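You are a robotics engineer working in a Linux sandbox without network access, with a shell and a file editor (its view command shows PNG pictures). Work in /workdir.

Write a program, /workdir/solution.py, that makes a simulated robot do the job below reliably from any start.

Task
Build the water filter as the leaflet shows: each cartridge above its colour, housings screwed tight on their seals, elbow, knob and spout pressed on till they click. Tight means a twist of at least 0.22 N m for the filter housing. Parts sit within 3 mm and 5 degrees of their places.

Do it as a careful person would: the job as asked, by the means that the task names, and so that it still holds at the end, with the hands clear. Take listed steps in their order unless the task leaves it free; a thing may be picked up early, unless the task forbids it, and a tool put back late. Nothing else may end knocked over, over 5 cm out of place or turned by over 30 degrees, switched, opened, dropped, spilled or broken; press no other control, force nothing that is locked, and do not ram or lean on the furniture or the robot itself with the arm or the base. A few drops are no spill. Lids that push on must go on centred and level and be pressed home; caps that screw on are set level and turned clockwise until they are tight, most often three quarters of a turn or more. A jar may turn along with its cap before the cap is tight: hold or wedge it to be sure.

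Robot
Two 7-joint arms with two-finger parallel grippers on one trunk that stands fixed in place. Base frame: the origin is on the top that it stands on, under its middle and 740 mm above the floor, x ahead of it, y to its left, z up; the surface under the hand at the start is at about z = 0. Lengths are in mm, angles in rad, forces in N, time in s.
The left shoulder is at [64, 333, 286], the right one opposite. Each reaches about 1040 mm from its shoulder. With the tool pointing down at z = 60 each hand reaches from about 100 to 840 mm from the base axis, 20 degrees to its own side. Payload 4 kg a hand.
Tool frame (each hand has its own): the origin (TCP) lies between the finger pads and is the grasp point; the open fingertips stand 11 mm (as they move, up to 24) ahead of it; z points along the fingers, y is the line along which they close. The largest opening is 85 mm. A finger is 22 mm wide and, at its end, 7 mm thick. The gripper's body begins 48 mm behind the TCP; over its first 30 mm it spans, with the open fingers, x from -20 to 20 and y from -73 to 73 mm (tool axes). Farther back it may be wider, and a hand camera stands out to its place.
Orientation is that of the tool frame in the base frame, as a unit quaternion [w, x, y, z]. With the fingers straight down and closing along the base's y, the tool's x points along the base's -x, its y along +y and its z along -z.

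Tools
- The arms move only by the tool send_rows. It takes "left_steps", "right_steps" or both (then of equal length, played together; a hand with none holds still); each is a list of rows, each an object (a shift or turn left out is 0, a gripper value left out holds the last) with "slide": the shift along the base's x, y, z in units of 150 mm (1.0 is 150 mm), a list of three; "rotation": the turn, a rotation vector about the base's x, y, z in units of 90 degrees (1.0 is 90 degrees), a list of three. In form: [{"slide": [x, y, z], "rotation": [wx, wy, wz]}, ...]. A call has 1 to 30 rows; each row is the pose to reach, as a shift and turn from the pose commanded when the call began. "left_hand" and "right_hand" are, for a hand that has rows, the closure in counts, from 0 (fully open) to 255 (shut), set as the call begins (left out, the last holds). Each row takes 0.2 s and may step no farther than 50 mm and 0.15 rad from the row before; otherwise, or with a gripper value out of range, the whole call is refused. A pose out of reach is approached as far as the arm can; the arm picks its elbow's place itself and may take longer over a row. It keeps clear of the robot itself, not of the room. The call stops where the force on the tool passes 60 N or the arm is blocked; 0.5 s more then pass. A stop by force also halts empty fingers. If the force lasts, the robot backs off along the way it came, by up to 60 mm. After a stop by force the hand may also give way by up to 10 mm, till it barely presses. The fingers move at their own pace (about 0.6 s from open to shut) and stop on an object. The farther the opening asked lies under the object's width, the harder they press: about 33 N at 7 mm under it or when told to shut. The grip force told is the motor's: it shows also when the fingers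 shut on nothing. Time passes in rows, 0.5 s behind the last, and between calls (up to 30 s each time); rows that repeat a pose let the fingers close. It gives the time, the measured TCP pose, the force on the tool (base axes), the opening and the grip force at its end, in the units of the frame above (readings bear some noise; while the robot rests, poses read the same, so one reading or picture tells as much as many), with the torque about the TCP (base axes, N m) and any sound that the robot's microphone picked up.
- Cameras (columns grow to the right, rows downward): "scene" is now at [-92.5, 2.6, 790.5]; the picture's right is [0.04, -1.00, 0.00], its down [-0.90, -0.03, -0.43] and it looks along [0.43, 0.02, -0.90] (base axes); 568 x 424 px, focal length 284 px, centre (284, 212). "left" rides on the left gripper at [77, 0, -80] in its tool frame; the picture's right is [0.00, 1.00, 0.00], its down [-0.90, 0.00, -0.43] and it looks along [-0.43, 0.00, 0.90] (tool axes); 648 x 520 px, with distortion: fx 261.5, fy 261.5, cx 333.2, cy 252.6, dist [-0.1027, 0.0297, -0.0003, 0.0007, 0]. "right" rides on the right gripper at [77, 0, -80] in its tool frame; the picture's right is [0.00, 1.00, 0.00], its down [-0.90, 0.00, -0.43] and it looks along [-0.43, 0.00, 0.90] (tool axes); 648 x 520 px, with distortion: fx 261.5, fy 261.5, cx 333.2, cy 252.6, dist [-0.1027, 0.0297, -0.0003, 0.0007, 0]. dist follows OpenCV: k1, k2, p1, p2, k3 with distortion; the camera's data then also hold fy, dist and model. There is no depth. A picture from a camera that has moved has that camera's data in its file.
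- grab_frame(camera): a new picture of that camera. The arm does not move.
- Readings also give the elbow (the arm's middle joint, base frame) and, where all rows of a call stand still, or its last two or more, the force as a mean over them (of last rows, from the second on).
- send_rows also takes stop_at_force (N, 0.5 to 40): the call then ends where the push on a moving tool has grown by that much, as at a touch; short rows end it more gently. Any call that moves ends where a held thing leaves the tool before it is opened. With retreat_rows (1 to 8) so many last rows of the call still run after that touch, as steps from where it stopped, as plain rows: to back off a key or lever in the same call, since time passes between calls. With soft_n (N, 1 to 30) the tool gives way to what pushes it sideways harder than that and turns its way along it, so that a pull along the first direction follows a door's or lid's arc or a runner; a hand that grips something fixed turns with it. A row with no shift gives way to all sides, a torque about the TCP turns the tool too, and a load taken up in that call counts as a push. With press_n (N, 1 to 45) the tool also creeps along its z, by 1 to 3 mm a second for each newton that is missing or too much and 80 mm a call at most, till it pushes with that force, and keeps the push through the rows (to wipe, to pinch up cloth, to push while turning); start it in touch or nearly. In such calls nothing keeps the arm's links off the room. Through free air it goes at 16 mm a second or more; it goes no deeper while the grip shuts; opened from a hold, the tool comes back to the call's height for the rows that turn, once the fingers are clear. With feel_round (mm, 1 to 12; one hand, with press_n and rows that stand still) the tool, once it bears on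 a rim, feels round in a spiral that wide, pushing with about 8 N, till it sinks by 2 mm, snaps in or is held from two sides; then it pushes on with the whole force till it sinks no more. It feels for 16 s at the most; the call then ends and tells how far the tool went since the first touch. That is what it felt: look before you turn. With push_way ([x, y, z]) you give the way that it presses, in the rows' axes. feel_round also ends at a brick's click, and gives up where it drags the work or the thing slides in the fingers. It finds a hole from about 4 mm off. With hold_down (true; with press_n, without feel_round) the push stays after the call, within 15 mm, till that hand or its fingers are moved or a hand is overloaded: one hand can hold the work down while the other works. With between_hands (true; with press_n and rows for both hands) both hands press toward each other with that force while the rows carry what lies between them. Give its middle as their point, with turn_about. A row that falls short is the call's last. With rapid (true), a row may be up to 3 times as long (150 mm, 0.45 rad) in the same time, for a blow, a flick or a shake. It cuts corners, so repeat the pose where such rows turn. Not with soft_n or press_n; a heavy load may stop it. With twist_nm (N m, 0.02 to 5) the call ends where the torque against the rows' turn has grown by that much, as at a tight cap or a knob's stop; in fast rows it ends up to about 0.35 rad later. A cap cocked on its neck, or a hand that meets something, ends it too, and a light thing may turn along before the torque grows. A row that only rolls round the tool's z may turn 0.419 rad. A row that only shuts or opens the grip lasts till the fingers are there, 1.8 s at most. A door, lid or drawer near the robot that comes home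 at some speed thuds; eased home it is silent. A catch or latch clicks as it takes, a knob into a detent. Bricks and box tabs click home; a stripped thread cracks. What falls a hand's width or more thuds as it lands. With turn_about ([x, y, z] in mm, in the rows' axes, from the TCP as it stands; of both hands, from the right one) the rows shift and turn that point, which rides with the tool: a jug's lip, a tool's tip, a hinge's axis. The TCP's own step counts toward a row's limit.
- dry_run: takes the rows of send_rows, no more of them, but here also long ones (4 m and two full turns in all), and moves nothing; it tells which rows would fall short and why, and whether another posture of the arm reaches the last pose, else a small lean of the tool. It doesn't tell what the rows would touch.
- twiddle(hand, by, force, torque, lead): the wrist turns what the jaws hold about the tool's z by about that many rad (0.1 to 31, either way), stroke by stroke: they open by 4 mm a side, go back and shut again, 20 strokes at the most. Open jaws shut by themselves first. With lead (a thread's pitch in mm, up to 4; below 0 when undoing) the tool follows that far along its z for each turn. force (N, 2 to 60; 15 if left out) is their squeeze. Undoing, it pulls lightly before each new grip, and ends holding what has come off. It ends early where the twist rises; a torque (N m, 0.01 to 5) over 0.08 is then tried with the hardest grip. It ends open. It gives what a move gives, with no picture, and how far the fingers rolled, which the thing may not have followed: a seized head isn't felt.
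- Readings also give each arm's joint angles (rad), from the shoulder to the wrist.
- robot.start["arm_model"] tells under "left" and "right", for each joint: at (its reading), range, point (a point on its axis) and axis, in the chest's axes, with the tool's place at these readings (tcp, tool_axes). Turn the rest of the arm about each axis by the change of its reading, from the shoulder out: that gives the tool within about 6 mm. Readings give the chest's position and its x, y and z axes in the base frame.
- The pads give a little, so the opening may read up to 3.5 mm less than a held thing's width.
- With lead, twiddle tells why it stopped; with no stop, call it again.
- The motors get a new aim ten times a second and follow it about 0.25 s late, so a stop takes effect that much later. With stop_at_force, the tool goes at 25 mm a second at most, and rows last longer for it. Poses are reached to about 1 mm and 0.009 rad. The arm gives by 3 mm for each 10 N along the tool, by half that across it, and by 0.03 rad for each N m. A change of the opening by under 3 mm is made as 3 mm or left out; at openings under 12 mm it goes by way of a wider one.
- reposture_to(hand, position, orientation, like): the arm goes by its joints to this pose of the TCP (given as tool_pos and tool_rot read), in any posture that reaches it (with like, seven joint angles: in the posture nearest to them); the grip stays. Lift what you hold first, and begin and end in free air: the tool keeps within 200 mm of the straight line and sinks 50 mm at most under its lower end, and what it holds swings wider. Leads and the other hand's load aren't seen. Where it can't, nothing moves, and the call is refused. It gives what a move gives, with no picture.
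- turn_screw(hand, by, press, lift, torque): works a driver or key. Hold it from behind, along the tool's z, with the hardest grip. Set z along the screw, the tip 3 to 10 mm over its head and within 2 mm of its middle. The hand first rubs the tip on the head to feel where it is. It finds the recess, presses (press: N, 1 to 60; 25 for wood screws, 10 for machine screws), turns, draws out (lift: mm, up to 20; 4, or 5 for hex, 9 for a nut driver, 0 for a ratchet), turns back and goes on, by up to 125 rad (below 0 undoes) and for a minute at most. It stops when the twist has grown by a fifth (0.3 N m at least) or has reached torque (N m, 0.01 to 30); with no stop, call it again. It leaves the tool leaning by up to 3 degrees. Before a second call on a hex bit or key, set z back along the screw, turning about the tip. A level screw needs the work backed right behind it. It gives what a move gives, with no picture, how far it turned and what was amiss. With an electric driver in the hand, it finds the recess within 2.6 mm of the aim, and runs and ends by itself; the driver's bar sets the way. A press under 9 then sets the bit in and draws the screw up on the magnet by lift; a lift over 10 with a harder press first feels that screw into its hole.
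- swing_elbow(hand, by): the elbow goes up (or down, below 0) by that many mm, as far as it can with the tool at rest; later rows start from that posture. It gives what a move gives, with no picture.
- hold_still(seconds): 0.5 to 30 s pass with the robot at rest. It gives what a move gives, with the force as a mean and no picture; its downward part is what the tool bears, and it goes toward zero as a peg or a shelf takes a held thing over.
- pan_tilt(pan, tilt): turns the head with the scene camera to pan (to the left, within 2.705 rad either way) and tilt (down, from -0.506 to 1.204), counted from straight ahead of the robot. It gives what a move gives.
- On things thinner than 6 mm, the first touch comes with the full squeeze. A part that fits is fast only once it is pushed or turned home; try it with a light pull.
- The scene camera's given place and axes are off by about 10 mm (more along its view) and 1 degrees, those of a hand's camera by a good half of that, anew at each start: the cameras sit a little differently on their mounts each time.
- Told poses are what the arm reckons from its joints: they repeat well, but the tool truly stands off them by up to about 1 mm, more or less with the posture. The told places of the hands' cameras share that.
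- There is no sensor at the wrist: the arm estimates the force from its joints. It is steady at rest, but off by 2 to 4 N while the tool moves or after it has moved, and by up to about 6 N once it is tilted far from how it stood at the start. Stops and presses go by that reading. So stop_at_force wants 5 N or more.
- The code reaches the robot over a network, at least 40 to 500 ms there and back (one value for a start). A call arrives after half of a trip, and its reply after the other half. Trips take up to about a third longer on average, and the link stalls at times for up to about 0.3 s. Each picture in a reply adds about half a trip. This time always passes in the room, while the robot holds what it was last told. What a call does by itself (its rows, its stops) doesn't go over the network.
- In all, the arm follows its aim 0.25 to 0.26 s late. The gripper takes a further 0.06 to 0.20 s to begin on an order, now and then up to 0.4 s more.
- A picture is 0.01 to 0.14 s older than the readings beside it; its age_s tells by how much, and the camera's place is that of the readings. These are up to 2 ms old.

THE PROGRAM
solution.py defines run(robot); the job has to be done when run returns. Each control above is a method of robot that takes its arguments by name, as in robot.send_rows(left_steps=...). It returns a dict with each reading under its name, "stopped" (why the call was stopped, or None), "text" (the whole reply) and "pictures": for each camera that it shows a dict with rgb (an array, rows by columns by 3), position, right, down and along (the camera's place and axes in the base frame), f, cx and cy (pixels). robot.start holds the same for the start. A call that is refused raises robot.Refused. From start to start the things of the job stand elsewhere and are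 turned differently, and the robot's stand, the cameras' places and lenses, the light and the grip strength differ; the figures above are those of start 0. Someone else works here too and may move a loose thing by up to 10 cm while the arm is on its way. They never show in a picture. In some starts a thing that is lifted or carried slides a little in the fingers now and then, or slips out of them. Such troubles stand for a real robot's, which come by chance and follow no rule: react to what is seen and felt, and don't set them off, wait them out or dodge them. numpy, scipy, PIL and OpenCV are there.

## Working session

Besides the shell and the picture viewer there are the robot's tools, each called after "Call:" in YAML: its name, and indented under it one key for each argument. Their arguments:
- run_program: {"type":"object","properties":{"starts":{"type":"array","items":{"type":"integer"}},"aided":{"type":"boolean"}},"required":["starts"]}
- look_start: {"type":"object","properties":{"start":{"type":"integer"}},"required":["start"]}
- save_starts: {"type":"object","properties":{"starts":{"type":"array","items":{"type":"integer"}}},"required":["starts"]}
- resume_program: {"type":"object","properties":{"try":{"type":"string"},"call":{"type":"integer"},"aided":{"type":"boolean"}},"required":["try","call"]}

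Start 0 reads:
clock: 0.0
left_tool_pos: [403.3, 364.1, 309.0]
left_tool_rot: [0.001, 0.001, 1.0, 0.0]
left_contact_force: [0.0, 0.0, 0.0]
left_torque: [0.0, 0.0, 0.0]
left_grip_width: 85.2
left_grip_force: 0.0
left_joint angles: [0.974, 0.737, 1.95, 1.777, -0.679, 1.662, -2.124]
left_elbow: [233.0, 101.1, 594.0]
right_tool_pos: [376.2, -15.4, 260.3]
right_tool_rot: [0.001, -0.001, 1.0, 0.001]
right_contact_force: [0.0, 0.0, 0.0]
right_torque: [0.0, 0.0, 0.0]
right_grip_width: 85.2
right_grip_force: 0.0
right_joint angles: [0.759, 0.365, -0.03, 1.56, 0.01, 1.213, 2.353]
right_elbow: [172.9, -230.1, 678.9]
chest position: [-0.1, -0.0, 285.8]
chest axes: [[1.0, 0.0, 0.0], [0.0, 1.0, 0.0], [0.0, 0.0, 1.0]]
head pan, tilt: [0.038, 1.129]
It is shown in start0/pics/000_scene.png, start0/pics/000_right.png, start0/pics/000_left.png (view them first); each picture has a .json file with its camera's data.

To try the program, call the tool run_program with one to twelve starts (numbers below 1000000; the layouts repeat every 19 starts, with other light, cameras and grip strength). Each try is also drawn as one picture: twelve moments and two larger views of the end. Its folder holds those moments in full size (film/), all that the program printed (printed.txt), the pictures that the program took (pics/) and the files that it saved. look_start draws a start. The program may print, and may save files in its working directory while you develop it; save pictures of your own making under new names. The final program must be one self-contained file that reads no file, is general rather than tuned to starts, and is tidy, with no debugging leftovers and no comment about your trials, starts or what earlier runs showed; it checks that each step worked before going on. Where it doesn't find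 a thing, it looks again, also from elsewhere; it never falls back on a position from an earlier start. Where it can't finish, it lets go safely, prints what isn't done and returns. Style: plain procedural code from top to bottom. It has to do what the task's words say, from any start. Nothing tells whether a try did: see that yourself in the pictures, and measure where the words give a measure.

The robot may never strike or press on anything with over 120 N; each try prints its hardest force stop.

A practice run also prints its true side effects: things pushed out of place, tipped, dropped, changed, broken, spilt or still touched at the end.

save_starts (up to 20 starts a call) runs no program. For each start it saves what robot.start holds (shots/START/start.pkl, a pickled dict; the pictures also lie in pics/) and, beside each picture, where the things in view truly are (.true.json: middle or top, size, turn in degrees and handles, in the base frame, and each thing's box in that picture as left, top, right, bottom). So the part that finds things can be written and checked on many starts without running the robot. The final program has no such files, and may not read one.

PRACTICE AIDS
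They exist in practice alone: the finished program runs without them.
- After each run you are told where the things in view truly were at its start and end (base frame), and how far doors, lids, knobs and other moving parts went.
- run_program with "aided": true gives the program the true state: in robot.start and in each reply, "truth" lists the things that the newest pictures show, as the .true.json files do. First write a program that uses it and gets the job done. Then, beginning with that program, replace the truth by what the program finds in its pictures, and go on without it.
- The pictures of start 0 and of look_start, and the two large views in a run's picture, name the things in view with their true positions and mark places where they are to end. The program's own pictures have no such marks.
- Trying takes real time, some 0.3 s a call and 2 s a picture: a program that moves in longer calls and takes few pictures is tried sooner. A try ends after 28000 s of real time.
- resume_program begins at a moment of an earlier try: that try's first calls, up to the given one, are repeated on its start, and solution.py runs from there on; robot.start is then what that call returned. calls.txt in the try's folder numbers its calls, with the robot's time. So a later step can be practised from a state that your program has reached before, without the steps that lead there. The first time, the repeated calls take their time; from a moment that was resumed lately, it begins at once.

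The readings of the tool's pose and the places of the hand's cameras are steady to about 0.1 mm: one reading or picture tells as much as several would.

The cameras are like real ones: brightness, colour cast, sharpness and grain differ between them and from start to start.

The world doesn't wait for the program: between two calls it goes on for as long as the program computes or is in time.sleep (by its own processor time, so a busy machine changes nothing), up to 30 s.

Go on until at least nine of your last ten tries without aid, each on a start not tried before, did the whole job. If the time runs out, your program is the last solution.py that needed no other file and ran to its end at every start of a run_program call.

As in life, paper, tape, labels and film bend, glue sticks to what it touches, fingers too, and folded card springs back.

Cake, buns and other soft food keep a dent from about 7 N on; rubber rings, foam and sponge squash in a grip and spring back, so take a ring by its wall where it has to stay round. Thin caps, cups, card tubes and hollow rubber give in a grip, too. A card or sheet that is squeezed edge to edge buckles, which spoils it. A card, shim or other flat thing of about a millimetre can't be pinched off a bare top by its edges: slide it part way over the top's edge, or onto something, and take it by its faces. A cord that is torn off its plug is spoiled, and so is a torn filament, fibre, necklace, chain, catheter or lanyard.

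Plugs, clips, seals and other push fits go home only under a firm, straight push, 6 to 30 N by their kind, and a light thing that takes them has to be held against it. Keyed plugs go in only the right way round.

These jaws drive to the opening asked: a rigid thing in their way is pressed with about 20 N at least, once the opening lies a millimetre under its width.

```bash
cd /workdir; ls -laR . | head -50; for f in start0/pics/*.json; do echo $f; cat $f; echo; done; nproc; free -g; python3 -V
```

```text
.:
total 16
drwxr-xr-x  4 agent agent 4096 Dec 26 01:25 .
drwxr-xr-x 22 root  root  4096 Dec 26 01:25 ..
drwxr-xr-x  2 agent agent 4096 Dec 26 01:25 pics
drwxr-xr-x  3 agent agent 4096 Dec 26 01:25 start0

./pics:
total 8
drwxr-xr-x 2 agent agent 4096 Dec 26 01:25 .
drwxr-xr-x 4 agent agent 4096 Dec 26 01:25 ..

./start0:
total 12
drwxr-xr-x 3 agent agent 4096 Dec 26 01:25 .
drwxr-xr-x 4 agent agent 4096 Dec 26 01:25 ..
drwxr-xr-x 2 agent agent 4096 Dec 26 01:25 pics

./start0/pics:
total 1360
drwxr-xr-x 2 agent agent   4096 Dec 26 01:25 .
drwxr-xr-x 3 agent agent   4096 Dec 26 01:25 ..
-rw-r--r-- 1 agent agent    272 Jan  1  1970 000_left.json
-rw-r--r-- 1 agent agent 514267 Jan  1  1970 000_left.png
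-rw-r--r-- 1 agent agent    269 Jan  1  1970 000_right.json
-rw-r--r-- 1 agent agent 497105 Jan  1  1970 000_right.png
-rw-r--r-- 1 agent agent    192 Jan  1  1970 000_scene.json
-rw-r--r-- 1 agent agent 355504 Jan  1  1970 000_scene.png
start0/pics/000_left.json
{"position": [326.4, 364.0, 388.3], "right": [0.0033, 1.0, 0.0008], "down": [0.9021, -0.0033, 0.4316], "along": [0.4316, -0.0007, -0.9021], "f": 261.5, "cx": 333.2, "cy": 252.6, "fy": 261.5, "dist": [-0.1027, 0.0297, -0.0003, 0.0007, 0], "model": "radial", "age_s": 0.109}
start0/pics/000_right.json
{"position": [299.3, -14.9, 339.9], "right": [-0.001, 1.0, 0.0038], "down": [0.902, -0.0008, 0.4318], "along": [0.4318, 0.0039, -0.902], "f": 261.5, "cx": 333.2, "cy": 252.6, "fy": 261.5, "dist": [-0.1027, 0.0297, -0.0003, 0.0007, 0], "model": "radial", "age_s": 0.096}
start0/pics/000_scene.json
{"position": [-92.5, 2.6, 790.5], "right": [0.0378, -0.9993, 0.0], "down": [-0.9035, -0.0342, -0.4273], "along": [0.427, 0.0162, -0.9041], "f": 284.3, "cx": 284.0, "cy": 212.0, "age_s": 0.093}
2
               total        used        free      shared  buff/cache   available
Mem:               3           0           3           0           0           3
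Swap:              0           0           0
Python 3.13.15
```

View /workdir/start0/pics/000_scene.png

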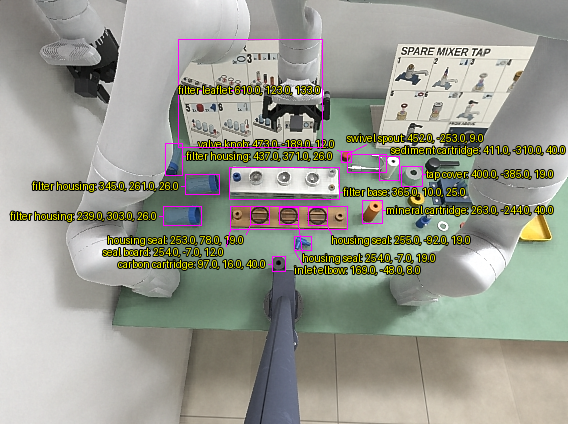

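View /workdir/start0/pics/000_right.png

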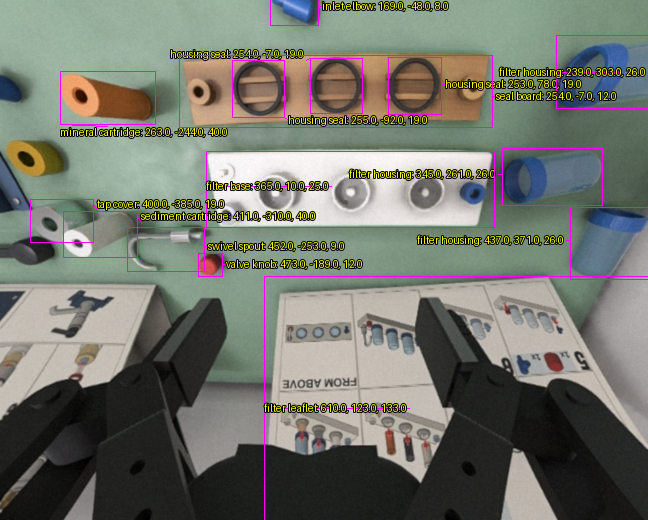

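View /workdir/start0/pics/000_left.png

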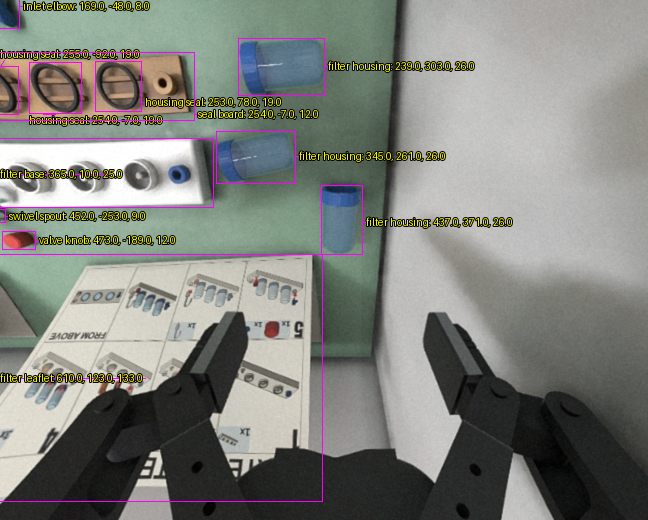

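Call:
save_starts:
  starts: [0,1,2,3,4,5,6,7,8,9,10,11,12,13,14,15,16,17,18]

```text
shots/0: start.pkl, pics/000_scene.true.json, pics/000_right.true.json, pics/000_left.true.json
shots/1: start.pkl, pics/000_scene.true.json, pics/000_right.true.json, pics/000_left.true.json
shots/2: start.pkl, pics/000_scene.true.json, pics/000_right.true.json, pics/000_left.true.json
shots/3: start.pkl, pics/000_scene.true.json, pics/000_right.true.json, pics/000_left.true.json
shots/4: start.pkl, pics/000_scene.true.json, pics/000_right.true.json, pics/000_left.true.json
shots/5: start.pkl, pics/000_scene.true.json, pics/000_right.true.json, pics/000_left.true.json
shots/6: start.pkl, pics/000_scene.true.json, pics/000_right.true.json, pics/000_left.true.json
shots/7: start.pkl, pics/000_scene.true.json, pics/000_right.true.json, pics/000_left.true.json
shots/8: start.pkl, pics/000_scene.true.json, pics/000_right.true.json, pics/000_left.true.json
shots/9: start.pkl, pics/000_scene.true.json, pics/000_right.true.json, pics/000_left.true.json
shots/10: start.pkl, pics/000_scene.true.json, pics/000_right.true.json, pics/000_left.true.json
shots/11: start.pkl, pics/000_scene.true.json, pics/000_right.true.json, pics/000_left.true.json
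shots/12: start.pkl, pics/000_scene.true.json, pics/000_right.true.json, pics/000_left.true.json
shots/13: start.pkl, pics/000_scene.true.json, pics/000_right.true.json, pics/000_left.true.json
shots/14: start.pkl, pics/000_scene.true.json, pics/000_right.true.json, pics/000_left.true.json
shots/15: start.pkl, pics/000_scene.true.json, pics/000_right.true.json, pics/000_left.true.json
shots/16: start.pkl, pics/000_scene.true.json, pics/000_right.true.json, pics/000_left.true.json
shots/17: start.pkl, pics/000_scene.true.json, pics/000_right.true.json, pics/000_left.true.json
shots/18: start.pkl, pics/000_scene.true.json, pics/000_right.true.json, pics/000_left.true.json
```

```bash
cd /workdir; ls -R shots/0; cat shots/0/pics/000_scene.true.json; echo; python3 -c "
import pickle
d=pickle.load(open('shots/0/start.pkl','rb'))
for k,v in d.items():
    if k=='pictures':
        for c,p in v.items(): print(c,{kk:(vv if kk!='rgb' else vv.shape) for kk,vv in p.items()})
    else: print(k,':',v)
"; pip list 2>/dev/null
```

```text
shots/0:
pics
start.pkl

shots/0/pics:
000_left.json
000_left.png
000_left.true.json
000_right.json
000_right.png
000_right.true.json
000_scene.json
000_scene.png
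000_scene.true.json
{"time_s": 0.0, "things": [{"name": "housing seal", "centre": [253.0, 78.0, 19.0], "size": [53.0, 53.0, 5.0], "yaw": -89.0, "tilt": 0, "foot_top_z": [16.0, 21.0], "box": [250, 206, 269, 224]}, {"name": "sediment cartridge", "centre": [411.0, -310.0, 40.0], "size": [33.0, 33.0, 80.0], "yaw": 155.0, "tilt": 0, "foot_top_z": [0.0, 80.0], "box": [379, 156, 399, 180]}, {"name": "housing seal", "centre": [254.0, -7.0, 19.0], "size": [53.0, 53.0, 5.0], "yaw": -89.0, "tilt": 0, "foot_top_z": [16.0, 21.0], "box": [279, 207, 298, 224]}, {"name": "carbon cartridge", "centre": [97.0, 16.0, 40.0], "size": [33.0, 33.0, 80.0], "yaw": 74.0, "tilt": 0, "foot_top_z": [0.0, 80.0], "box": [272, 256, 285, 271]}, {"name": "housing seal", "centre": [255.0, -92.0, 19.0], "size": [53.0, 53.0, 5.0], "yaw": -89.0, "tilt": 0, "foot_top_z": [16.0, 21.0], "box": [308, 207, 327, 225]}, {"name": "mineral cartridge", "centre": [263.0, -244.0, 40.0], "size": [33.0, 33.0, 80.0], "yaw": -15.0, "tilt": 0, "foot_top_z": [0.0, 80.0], "box": [362, 200, 382, 223]}, {"name": "filter housing", "centre": [437.0, 371.0, 26.0], "size": [54.0, 54.0, 92.0], "yaw": -2.0, "tilt": 92, "foot_top_z": [-2.0, 54.0], "box": [165, 143, 182, 175]}, {"name": "filter housing", "centre": [345.0, 261.0, 26.0], "size": [54.0, 54.0, 92.0], "yaw": 100.0, "tilt": 92, "foot_top_z": [-2.0, 54.0], "box": [185, 174, 219, 194]}, {"name": "filter housing", "centre": [239.0, 303.0, 26.0], "size": [54.0, 54.0, 92.0], "yaw": 94.0, "tilt": 92, "foot_top_z": [-2.0, 54.0], "box": [163, 206, 201, 225]}, {"name": "inlet elbow", "centre": [169.0, -48.0, 8.0], "size": [18.0, 35.0, 42.0], "yaw": 158.0, "tilt": 90, "foot_top_z": [-2.0, 19.0], "box": [294, 236, 311, 250]}, {"name": "valve knob", "centre": [473.0, -189.0, 12.0], "size":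 [27.0, 27.0, 23.0], "yaw": 31.0, "tilt": 0, "foot_top_z": [0.0, 23.0], "box": [341, 151, 351, 162]}, {"name": "swivel spout", "centre": [452.0, -253.0, 9.0], "size": [23.0, 68.0, 130.0], "yaw": -77.0, "tilt": 94, "foot_top_z": [-8.0, 26.0], "box": [347, 154, 386, 172]}, {"name": "filter base", "centre": [365.0, 10.0, 25.0], "size": [330.0, 90.0, 50.0], "yaw": -90.0, "tilt": 0, "foot_top_z": [0.0, 50.0], "box": [229, 167, 339, 199]}, {"name": "seal board", "centre": [254.0, -7.0, 12.0], "size": [340.0, 68.0, 24.0], "yaw": -89.0, "tilt": 0, "foot_top_z": [0.0, 24.0], "box": [230, 206, 347, 229]}, {"name": "filter leaflet", "centre": [610.0, 123.0, 133.0], "size": [420.0, 193.0, 265.0], "yaw": -87.0, "tilt": 0, "foot_top_z": [0.0, 265.0], "box": [178, 39, 322, 147]}, {"name": "tap cover", "centre": [400.0, -385.0, 19.0], "size": [48.0, 48.0, 38.0], "yaw": -90.0, "tilt": 0, "foot_top_z": [0.0, 39.0], "box": [401, 166, 422, 186]}]}
stopped : None
text : clock: 0.0
left_tool_pos: [403.3, 364.1, 309.0]
left_tool_rot: [0.001, 0.001, 1.0, 0.0]
left_contact_force: [0.0, 0.0, 0.0]
left_torque: [0.0, 0.0, 0.0]
left_grip_width: 85.2
left_grip_force: 0.0
left_joint angles: [0.974, 0.737, 1.95, 1.777, -0.679, 1.662, -2.124]
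left_elbow: [233.0, 101.1, 594.0]
right_tool_pos: [376.2, -15.4, 260.3]
right_tool_rot: [0.001, -0.001, 1.0, 0.001]
right_contact_force: [0.0, 0.0, 0.0]
right_torque: [0.0, 0.0, 0.0]
right_grip_width: 85.2
right_grip_force: 0.0
right_joint angles: [0.759, 0.365, -0.03, 1.56, 0.01, 1.213, 2.353]
right_elbow: [172.9, -230.1, 678.9]
chest position: [-0.1, -0.0, 285.8]
chest axes: [[1.0, 0.0, 0.0], [0.0, 1.0, 0.0], [0.0, 0.0, 1.0]]
head pan, tilt: [0.038, 1.129]
clock : 0.0
left_tool_pos : [403.3, 364.1, 309.0]
left_tool_rot : [0.001, 0.001, 1.0, 0.0]
left_contact_force : [0.0, 0.0, 0.0]
left_torque : [0.0, 0.0, 0.0]
left_grip_width : 85.2
left_grip_force : 0.0
left_joint angles : [0.974, 0.737, 1.95, 1.777, -0.679, 1.662, -2.124]
left_elbow : [233.0, 101.1, 594.0]
right_tool_pos : [376.2, -15.4, 260.3]
right_tool_rot : [0.001, -0.001, 1.0, 0.001]
right_contact_force : [0.0, 0.0, 0.0]
right_torque : [0.0, 0.0, 0.0]
right_grip_width : 85.2
right_grip_force : 0.0
right_joint angles : [0.759, 0.365, -0.03, 1.56, 0.01, 1.213, 2.353]
right_elbow : [172.9, -230.1, 678.9]
chest position : [-0.1, -0.0, 285.8]
chest axes : [[1.0, 0.0, 0.0], [0.0, 1.0, 0.0], [0.0, 0.0, 1.0]]
head pan, tilt : [0.038, 1.129]
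scene {'position': array([-92.5,   2.6, 790.5]), 'right': array([ 0.0378, -0.9993,  0.    ]), 'down': array([-0.9035, -0.0342, -0.4273]), 'along': array([ 0.427 ,  0.0162, -0.9041]), 'f': 284.3, 'cx': 284.0, 'cy': 212.0, 'age_s': 0.093, 'rgb': (424, 568, 3)}
right {'position': array([299.3, -14.9, 339.9]), 'right': array([-0.001 ,  1.    ,  0.0038]), 'down': array([ 9.020e-01, -8.000e-04,  4.318e-01]), 'along': array([ 0.4318,  0.0039, -0.902 ]), 'f': 261.5, 'cx': 333.2, 'cy': 252.6, 'fy': 261.5, 'dist': array([-0.1027,  0.0297, -0.0003,  0.0007,  0.    ]), 'model': 'radial', 'age_s': 0.096, 'rgb': (520, 648, 3)}
left {'position': array([326.4, 364. , 388.3]), 'right': array([3.3e-03, 1.0e+00, 8.0e-04]), 'down': array([ 0.9021, -0.0033,  0.4316]), 'along': array([ 4.316e-01, -7.000e-04, -9.021e-01]), 'f': 261.5, 'cx': 333.2, 'cy': 252.6, 'fy': 261.5, 'dist': array([-0.1027,  0.0297, -0.0003,  0.0007,  0.    ]), 'model': 'radial', 'age_s': 0.109, 'rgb': (520, 648, 3)}
arm_model : {'left': {'at': [0.97372, 0.73618, 1.94883, 1.77605, -0.67911, 1.6619, -2.12372], 'range': [[-3.05433, 3.05433], [-2.19911, 2.19911], [-3.05433, 3.05433], [0.03491, 2.53073], [-3.05433, 3.05433], [-2.04204, 2.04204], [-3.05433, 3.05433]], 'point': [[60.0, 330.0, -128.3], [64.4, 333.0, 0.0], [149.1, 219.8, 155.9], [233.0, 100.6, 307.8], [346.8, 274.7, 323.0], [402.6, 364.3, 332.7], [403.0, 364.1, 165.2]], 'axis': [[0.0, 0.0, -1.0], [0.827, 0.5623, 0.0], [0.3776, -0.5553, 0.741], [-0.6925, 0.3619, 0.6241], [0.5249, 0.8462, 0.0917], [-0.8497, 0.5273, -0.0018], [0.0019, -0.0004, -1.0]], 'slides': [False, False, False, False, False, False, False], 'tcp': [403.3, 364.0, 23.2], 'tool_axes': [[-1.0, 0.0024, -0.0019], [0.0024, 1.0, -0.0004], [0.0019, -0.0004, -1.0]]}, 'right': {'at': [0.75957, 0.36547, -0.02897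, 1.56015, 0.011, 1.21248, 2.35305], 'range': [[-3.05433, 3.05433], [-2.19911, 2.19911], [-3.05433, 3.05433], [0.03491, 2.53073], [-3.05433, 3.05433], [-2.04204, 2.04204], [-3.05433, 3.05433]], 'point': [[60.0, -330.0, -128.3], [63.7, -333.9, 0.0], [122.6, -286.8, 196.5], [172.6, -230.5, 393.1], [305.6, -87.1, 320.8], [375.4, -16.4, 284.0], [375.7, -15.8, 116.5]], 'axis': [[0.0, 0.0, 1.0], [-0.6885, 0.7252, 0.0], [-0.2591, -0.246, -0.934], [-0.7079, 0.7062, 0.0104], [-0.6598, -0.6664, 0.3472], [-0.7106, 0.7035, 0.0], [-0.0026, -0.0026, 1.0]], 'slides': [False, False, False, False, False, False, False], 'tcp': [376.1, -15.4, -25.5], 'tool_axes': [[-1.0, -0.0018, -0.0026], [-0.0019, 1.0, 0.0026], [0.0026, 0.0026, -1.0]]}}
```

```bash
cd /workdir; python3 -c "
import json,glob
for s in range(19):
    th={}
    for c in ['scene','left','right']:
        for t in json.load(open(f'shots/{s}/pics/000_{c}.true.json'))['things']:
            th[(t['name'],tuple(t['centre']))]=t
    print('---',s)
    for k in sorted(th):
        t=th[k]
        if 'seal' in t['name'] and 'board' not in t['name']: continue
        print('  ',t['name'],[int(x) for x in t['centre']],[int(x) for x in t['size']] if s<3 else '',int(t['yaw']),t['tilt'],{kk:v for kk,v in t.items() if kk not in ('name','centre','size','yaw','tilt','box','foot_top_z')} or '')
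"
python3 - <<'E'
from PIL import Image
ims=[Image.open(f'/workdir/shots/{s}/pics/000_scene.png') for s in range(19)]
for k in range(2):
    W=Image.new('RGB',(568*3,424*3))
    for i,im in enumerate(ims[k*9:k*9+9]): W.paste(im,((i%3)*568,(i//3)*424))
    W.save(f'/tmp/m{k}.png')
E
```

```text
--- 0
   carbon cartridge [97, 16, 40] [33, 33, 80] 74 0 
   filter base [365, 10, 25] [330, 90, 50] -90 0 
   filter housing [239, 303, 26] [54, 54, 92] 94 92 
   filter housing [345, 261, 26] [54, 54, 92] 100 92 
   filter housing [437, 371, 26] [54, 54, 92] -2 92 
   filter leaflet [610, 123, 133] [420, 193, 265] -87 0 
   inlet elbow [169, -48, 8] [18, 35, 42] 158 90 
   mineral cartridge [263, -244, 40] [33, 33, 80] -15 0 
   seal board [254, -7, 12] [340, 68, 24] -89 0 
   sediment cartridge [411, -310, 40] [33, 33, 80] 155 0 
   swivel spout [452, -253, 9] [23, 68, 130] -77 94 
   tap cover [400, -385, 19] [48, 48, 38] -90 0 
   valve knob [473, -189, 12] [27, 27, 23] 31 0 
--- 1
   carbon cartridge [337, -266, 40] [33, 33, 80] -51 0 
   filter base [265, 10, 25] [330, 90, 50] -90 0 
   filter housing [76, 223, 26] [54, 54, 92] -172 92 
   filter housing [292, 362, 26] [54, 54, 92] -154 92 
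   filter housing [306, 250, 26] [54, 54, 92] -47 92 
   filter leaflet [511, 29, 133] [420, 193, 265] -90 0 
   inlet elbow [214, 365, 8] [18, 35, 42] 141 90 
   mineral cartridge [353, -57, 40] [33, 33, 80] -163 0 
   seal board [158, -80, 12] [340, 68, 24] -94 0 
   sediment cartridge [-17, -194, 40] [33, 33, 80] -36 0 
   swivel spout [353, 50, 9] [23, 68, 130] -89 94 
   tap cover [300, -385, 19] [48, 48, 38] -90 0 
   valve knob [51, -238, 12] [27, 27, 23] -154 0 
--- 2
   carbon cartridge [411, -179, 40] [33, 33, 80] -152 0 
   filter base [365, 60, 25] [330, 90, 50] -90 0 
   filter housing [165, 424, 26] [54, 54, 92] 143 92 
   filter housing [351, 315, 26] [54, 54, 92] 87 92 
   filter housing [449, 365, 26] [54, 54, 92] -116 92 
   filter leaflet [564, 55, 133] [420, 193, 265] -92 0 
   inlet elbow [136, 153, 8] [18, 35, 42] 165 90 
   mineral cartridge [144, -105, 40] [33, 33, 80] 95 0 
   seal board [236, 36, 12] [340, 68, 24] -95 0 
   sediment cartridge [182, -260, 40] [33, 33, 80] 120 0 
   swivel spout [138, -25, 9] [23, 68, 130] 48 94 
   tap cover [400, -335, 19] [48, 48, 38] -90 0 
   valve knob [150, -191, 12] [27, 27, 23] 132 0 
--- 3
   carbon cartridge [180, 290, 40]  166 0 
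   filter housing [69, 552, 26]  -115 92 
   filter housing [237, 627, 26]  101 92 
   filter housing [446, 635, 26]  -72 92 
   inlet elbow [448, 347, 8]  104 90 
   knurled clamp ring [320, -40, 12]  -90 0 
   mineral cartridge [405, 102, 40]  -176 0 
   new tap cartridge [243, -45, 37]  -90 0 
   sediment cartridge [451, 277, 40]  -165 0 
   slip washer [240, -110, 3]  -90 0 
   swivel spout [224, 79, 9]  47 94 
   tap cover [400, -35, 19]  -90 0 
   tap handle [450, -145, 13]  -90 0 
--- 4
   carbon cartridge [465, 76, 40]  -53 0 
   filter base [365, 60, 25]  -90 0 
   filter housing [90, 200, 26]  -68 92 
   filter housing [413, 300, 26]  -93 92 
   filter housing [460, 175, 26]  -85 92 
   filter leaflet [612, 78, 133]  -89 0 
   inlet elbow [313, 413, 8]  31 90 
   mineral cartridge [318, -172, 40]  124 0 
   seal board [202, 46, 12]  -93 0 
   sediment cartridge [168, -257, 40]  29 0 
   swivel spout [206, -134, 12]  -94 89 
   tap cover [400, -335, 19]  -90 0 
   valve knob [460, -122, 12]  -25 0 
--- 5
   carbon cartridge [174, -157, 40]  36 0 
   filter base [365, 60, 25]  -90 0 
   filter housing [140, 125, 26]  68 92 
   filter housing [202, 408, 26]  -37 92 
   filter housing [371, 378, 26]  -2 92 
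   filter leaflet [609, 60, 133]  -90 0 
   inlet elbow [461, 290, 8]  -116 90 
   mineral cartridge [252, -164, 40]  157 0 
   seal board [251, 66, 12]  -89 0 
   sediment cartridge [136, 13, 40]  61 0 
   swivel spout [481, 4, 9]  -120 94 
   valve knob [160, -91, 12]  24 0 
--- 6
   carbon cartridge [457, -37, 40]  -64 0 
   filter base [365, 110, 25]  -90 0 
   filter housing [248, 343, 26]  98 92 
   filter housing [269, 458, 26]  41 92 
   filter housing [427, 382, 26]  69 92 
   filter leaflet [609, 110, 133]  -90 0 
   inlet elbow [465, 442, 8]  -85 90 
   mineral cartridge [167, 189, 40]  163 0 
   seal board [253, 74, 12]  -85 0 
   sediment cartridge [466, 33, 40]  -56 0 
   swivel spout [466, -116, 9]  -140 94 
   tap cover [400, -285, 19]  -90 0 
   valve knob [402, -169, 12]  -65 0 
--- 7
   carbon cartridge [75, -200, 40]  -174 0 
   filter base [365, 60, 25]  -90 0 
   filter housing [197, 302, 26]  -49 92 
   filter housing [377, 418, 26]  -110 92 
   filter housing [399, 299, 26]  140 92 
   filter leaflet [609, 60, 133]  -90 0 
   inlet elbow [248, 192, 9]  52 71 
   mineral cartridge [451, -15, 40]  119 0 
   seal board [251, 3, 12]  -95 0 
   sediment cartridge [440, -222, 40]  141 0 
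   swivel spout [160, 70, 9]  17 94 
   tap cover [400, -335, 19]  -90 0 
   valve knob [319, -246, 12]  -57 0 
--- 8
   carbon cartridge [113, -53, 40]  -97 0 
   filter base [365, 60, 25]  -90 0 
   filter housing [179, 319, 26]  28 92 
   filter housing [316, 407, 26]  145 92 
   filter housing [441, 399, 26]  -60 92 
   filter leaflet [607, 84, 133]  -87 0 
   inlet elbow [341, 294, 8]  -56 90 
   mineral cartridge [454, -16, 40]  -169 0 
   seal board [228, 78, 12]  -86 0 
   sediment cartridge [395, -168, 40]  -13 0 
   swivel spout [276, -237, 9]  -166 94 
   tap cover [400, -335, 19]  -90 0 
   valve knob [366, -248, 12]  32 0 
--- 9
   carbon cartridge [146, -1, 40]  163 0 
   filter base [365, 60, 25]  -90 0 
   filter housing [140, 197, 26]  55 92 
   filter housing [191, 365, 26]  33 92 
   filter housing [348, 316, 26]  180 92 
   filter leaflet [605, 116, 133]  -94 0 
   inlet elbow [265, 433, 8]  150 90 
   mineral cartridge [452, 205, 40]  147 0 
   seal board [254, 79, 12]  -91 0 
   sediment cartridge [42, -188, 40]  129 0 
   swivel spout [112, -147, 9]  48 94 
   valve knob [428, -153, 12]  20 0 
--- 10
   carbon cartridge [72, -132, 40]  -10 0 
   filter base [315, 210, 25]  -90 0 
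   filter housing [119, 465, 26]  51 92 
   filter housing [262, 431, 26]  -93 92 
   filter housing [405, 548, 26]  -110 92 
   filter leaflet [496, 166, 133]  -91 0 
   inlet elbow [217, 592, 8]  94 90 
   knurled clamp ring [270, -190, 12]  -90 0 
   mineral cartridge [252, 11, 40]  -89 0 
   sediment cartridge [113, -3, 40]  -119 0 
   swivel spout [306, -25, 9]  -142 94 
   tap cover [350, -185, 19]  -90 0 
   valve knob [75, 198, 12]  -154 0 
--- 11
   carbon cartridge [475, 163, 40]  100 0 
   filter base [365, 110, 25]  -90 0 
   filter housing [238, 408, 26]  103 92 
   filter housing [413, 468, 26]  -15 92 
   filter housing [444, 356, 26]  -93 92 
   filter leaflet [621, 121, 133]  -90 0 
   inlet elbow [144, 17, 8]  135 90 
   mineral cartridge [332, -108, 40]  110 0 
   seal board [245, 81, 12]  -93 0 
   sediment cartridge [447, -5, 40]  -99 0 
   swivel spout [299, -188, 9]  98 94 
   valve knob [194, -148, 12]  -132 0 
--- 12
   carbon cartridge [58, 140, 40]  47 0 
   filter base [365, 260, 25]  -90 0 
   filter housing [140, 494, 26]  20 92 
   filter housing [337, 494, 26]  5 92 
   filter housing [459, 435, 26]  -23 92 
   inlet elbow [473, 514, 8]  41 90 
   knurled clamp ring [320, -140, 12]  -90 0 
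   mineral cartridge [468, 354, 40]  -8 0 
   new tap cartridge [243, -145, 37]  -90 0 
   sediment cartridge [231, -17, 40]  -178 0 
   swivel spout [448, 43, 9]  21 94 
   tap cover [400, -135, 19]  -90 0 
   valve knob [146, 278, 12]  -62 0 
--- 13
   carbon cartridge [36, -102, 40]  139 0 
   filter base [315, 110, 25]  -90 0 
   filter housing [232, 451, 26]  -19 92 
   filter housing [274, 348, 26]  -154 92 
   filter housing [512, 392, 26]  164 92 
   filter leaflet [567, 96, 133]  -87 0 
   inlet elbow [334, 494, 8]  110 90 
   mineral cartridge [98, -10, 40]  -78 0 
   seal board [208, 97, 12]  -89 0 
   sediment cartridge [273, -163, 40]  15 0 
   swivel spout [383, 29, 9]  77 94 
   tap cover [350, -285, 19]  -90 0 
   valve knob [132, -144, 12]  168 0 
--- 14
   carbon cartridge [341, -9, 40]  151 0 
   filter base [365, 260, 25]  -90 0 
   filter housing [143, 477, 26]  -151 92 
   filter housing [265, 490, 26]  171 92 
   filter housing [324, 599, 26]  -70 92 
   filter leaflet [583, 328, 133]  -88 0 
   inlet elbow [161, 253, 8]  153 90 
   knurled clamp ring [320, -140, 12]  -90 0 
   mineral cartridge [456, 42, 40]  47 0 
   sediment cartridge [442, 113, 40]  0 0 
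   swivel spout [140, 98, 9]  75 94 
   tap cover [400, -135, 19]  -90 0 
   valve knob [332, -82, 12]  -156 0 
--- 15
   carbon cartridge [134, 93, 40]  -75 0 
   filter base [365, 60, 25]  -90 0 
   filter housing [313, 329, 26]  -155 92 
   filter housing [362, 454, 26]  -29 92 
   filter housing [402, 305, 26]  -33 92 
   filter leaflet [595, 68, 133]  -91 0 
   inlet elbow [208, 370, 8]  78 90 
   mineral cartridge [134, -197, 40]  151 0 
   seal board [247, 45, 12]  -92 0 
   sediment cartridge [451, -48, 40]  28 0 
   swivel spout [173, -18, 9]  -135 94 
   tap cover [400, -335, 19]  -90 0 
   valve knob [401, -226, 12]  145 0 
--- 16
   carbon cartridge [301, 129, 40]  108 0 
   filter housing [187, 701, 26]  85 92 
   filter housing [305, 665, 26]  106 92 
   inlet elbow [461, 424, 8]  178 90 
   knurled clamp ring [348, -53, 12]  -89 0 
   mineral cartridge [132, -38, 40]  -131 0 
   new tap cartridge [243, -45, 37]  -90 0 
   sediment cartridge [162, 334, 40]  -50 0 
   slip washer [240, -110, 3]  -90 0 
   swivel spout [367, 28, 9]  -35 94 
   tap cover [428, -46, 19]  -89 0 
   tap handle [450, -145, 13]  -90 0 
   valve knob [442, 62, 12]  -48 0 
--- 17
   carbon cartridge [465, 93, 40]  -129 0 
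   filter base [365, 260, 25]  -90 0 
   filter housing [413, 601, 26]  47 92 
   filter housing [433, 474, 26]  -60 92 
   filter leaflet [611, 259, 133]  -90 0 
   inlet elbow [476, 275, 8]  86 90 
   knurled clamp ring [320, -140, 12]  -90 0 
   mineral cartridge [432, 26, 40]  34 0 
   seal board [245, 291, 12]  -96 0 
   sediment cartridge [458, 156, 40]  -88 0 
   swivel spout [230, 119, 12]  -48 96 
   tap cover [400, -135, 19]  -90 0 
   valve knob [390, -45, 12]  7 0 
--- 18
   carbon cartridge [200, -160, 40]  154 0 
   filter base [315, 10, 25]  -90 0 
   filter housing [321, 355, 26]  92 92 
   filter housing [412, 126, 26]  -161 92 
   filter housing [415, -31, 26]  5 92 
   filter leaflet [559, 10, 133]  -90 0 
   inlet elbow [110, 165, 8]  -88 90 
   mineral cartridge [406, -166, 40]  -88 0 
   seal board [201, 77, 12]  -90 0 
   sediment cartridge [99, -147, 40]  115 0 
   swivel spout [16, -134, 9]  -28 94 
   tap cover [350, -385, 19]  -90 0 
   valve knob [395, -281, 12]  -112 0 
```

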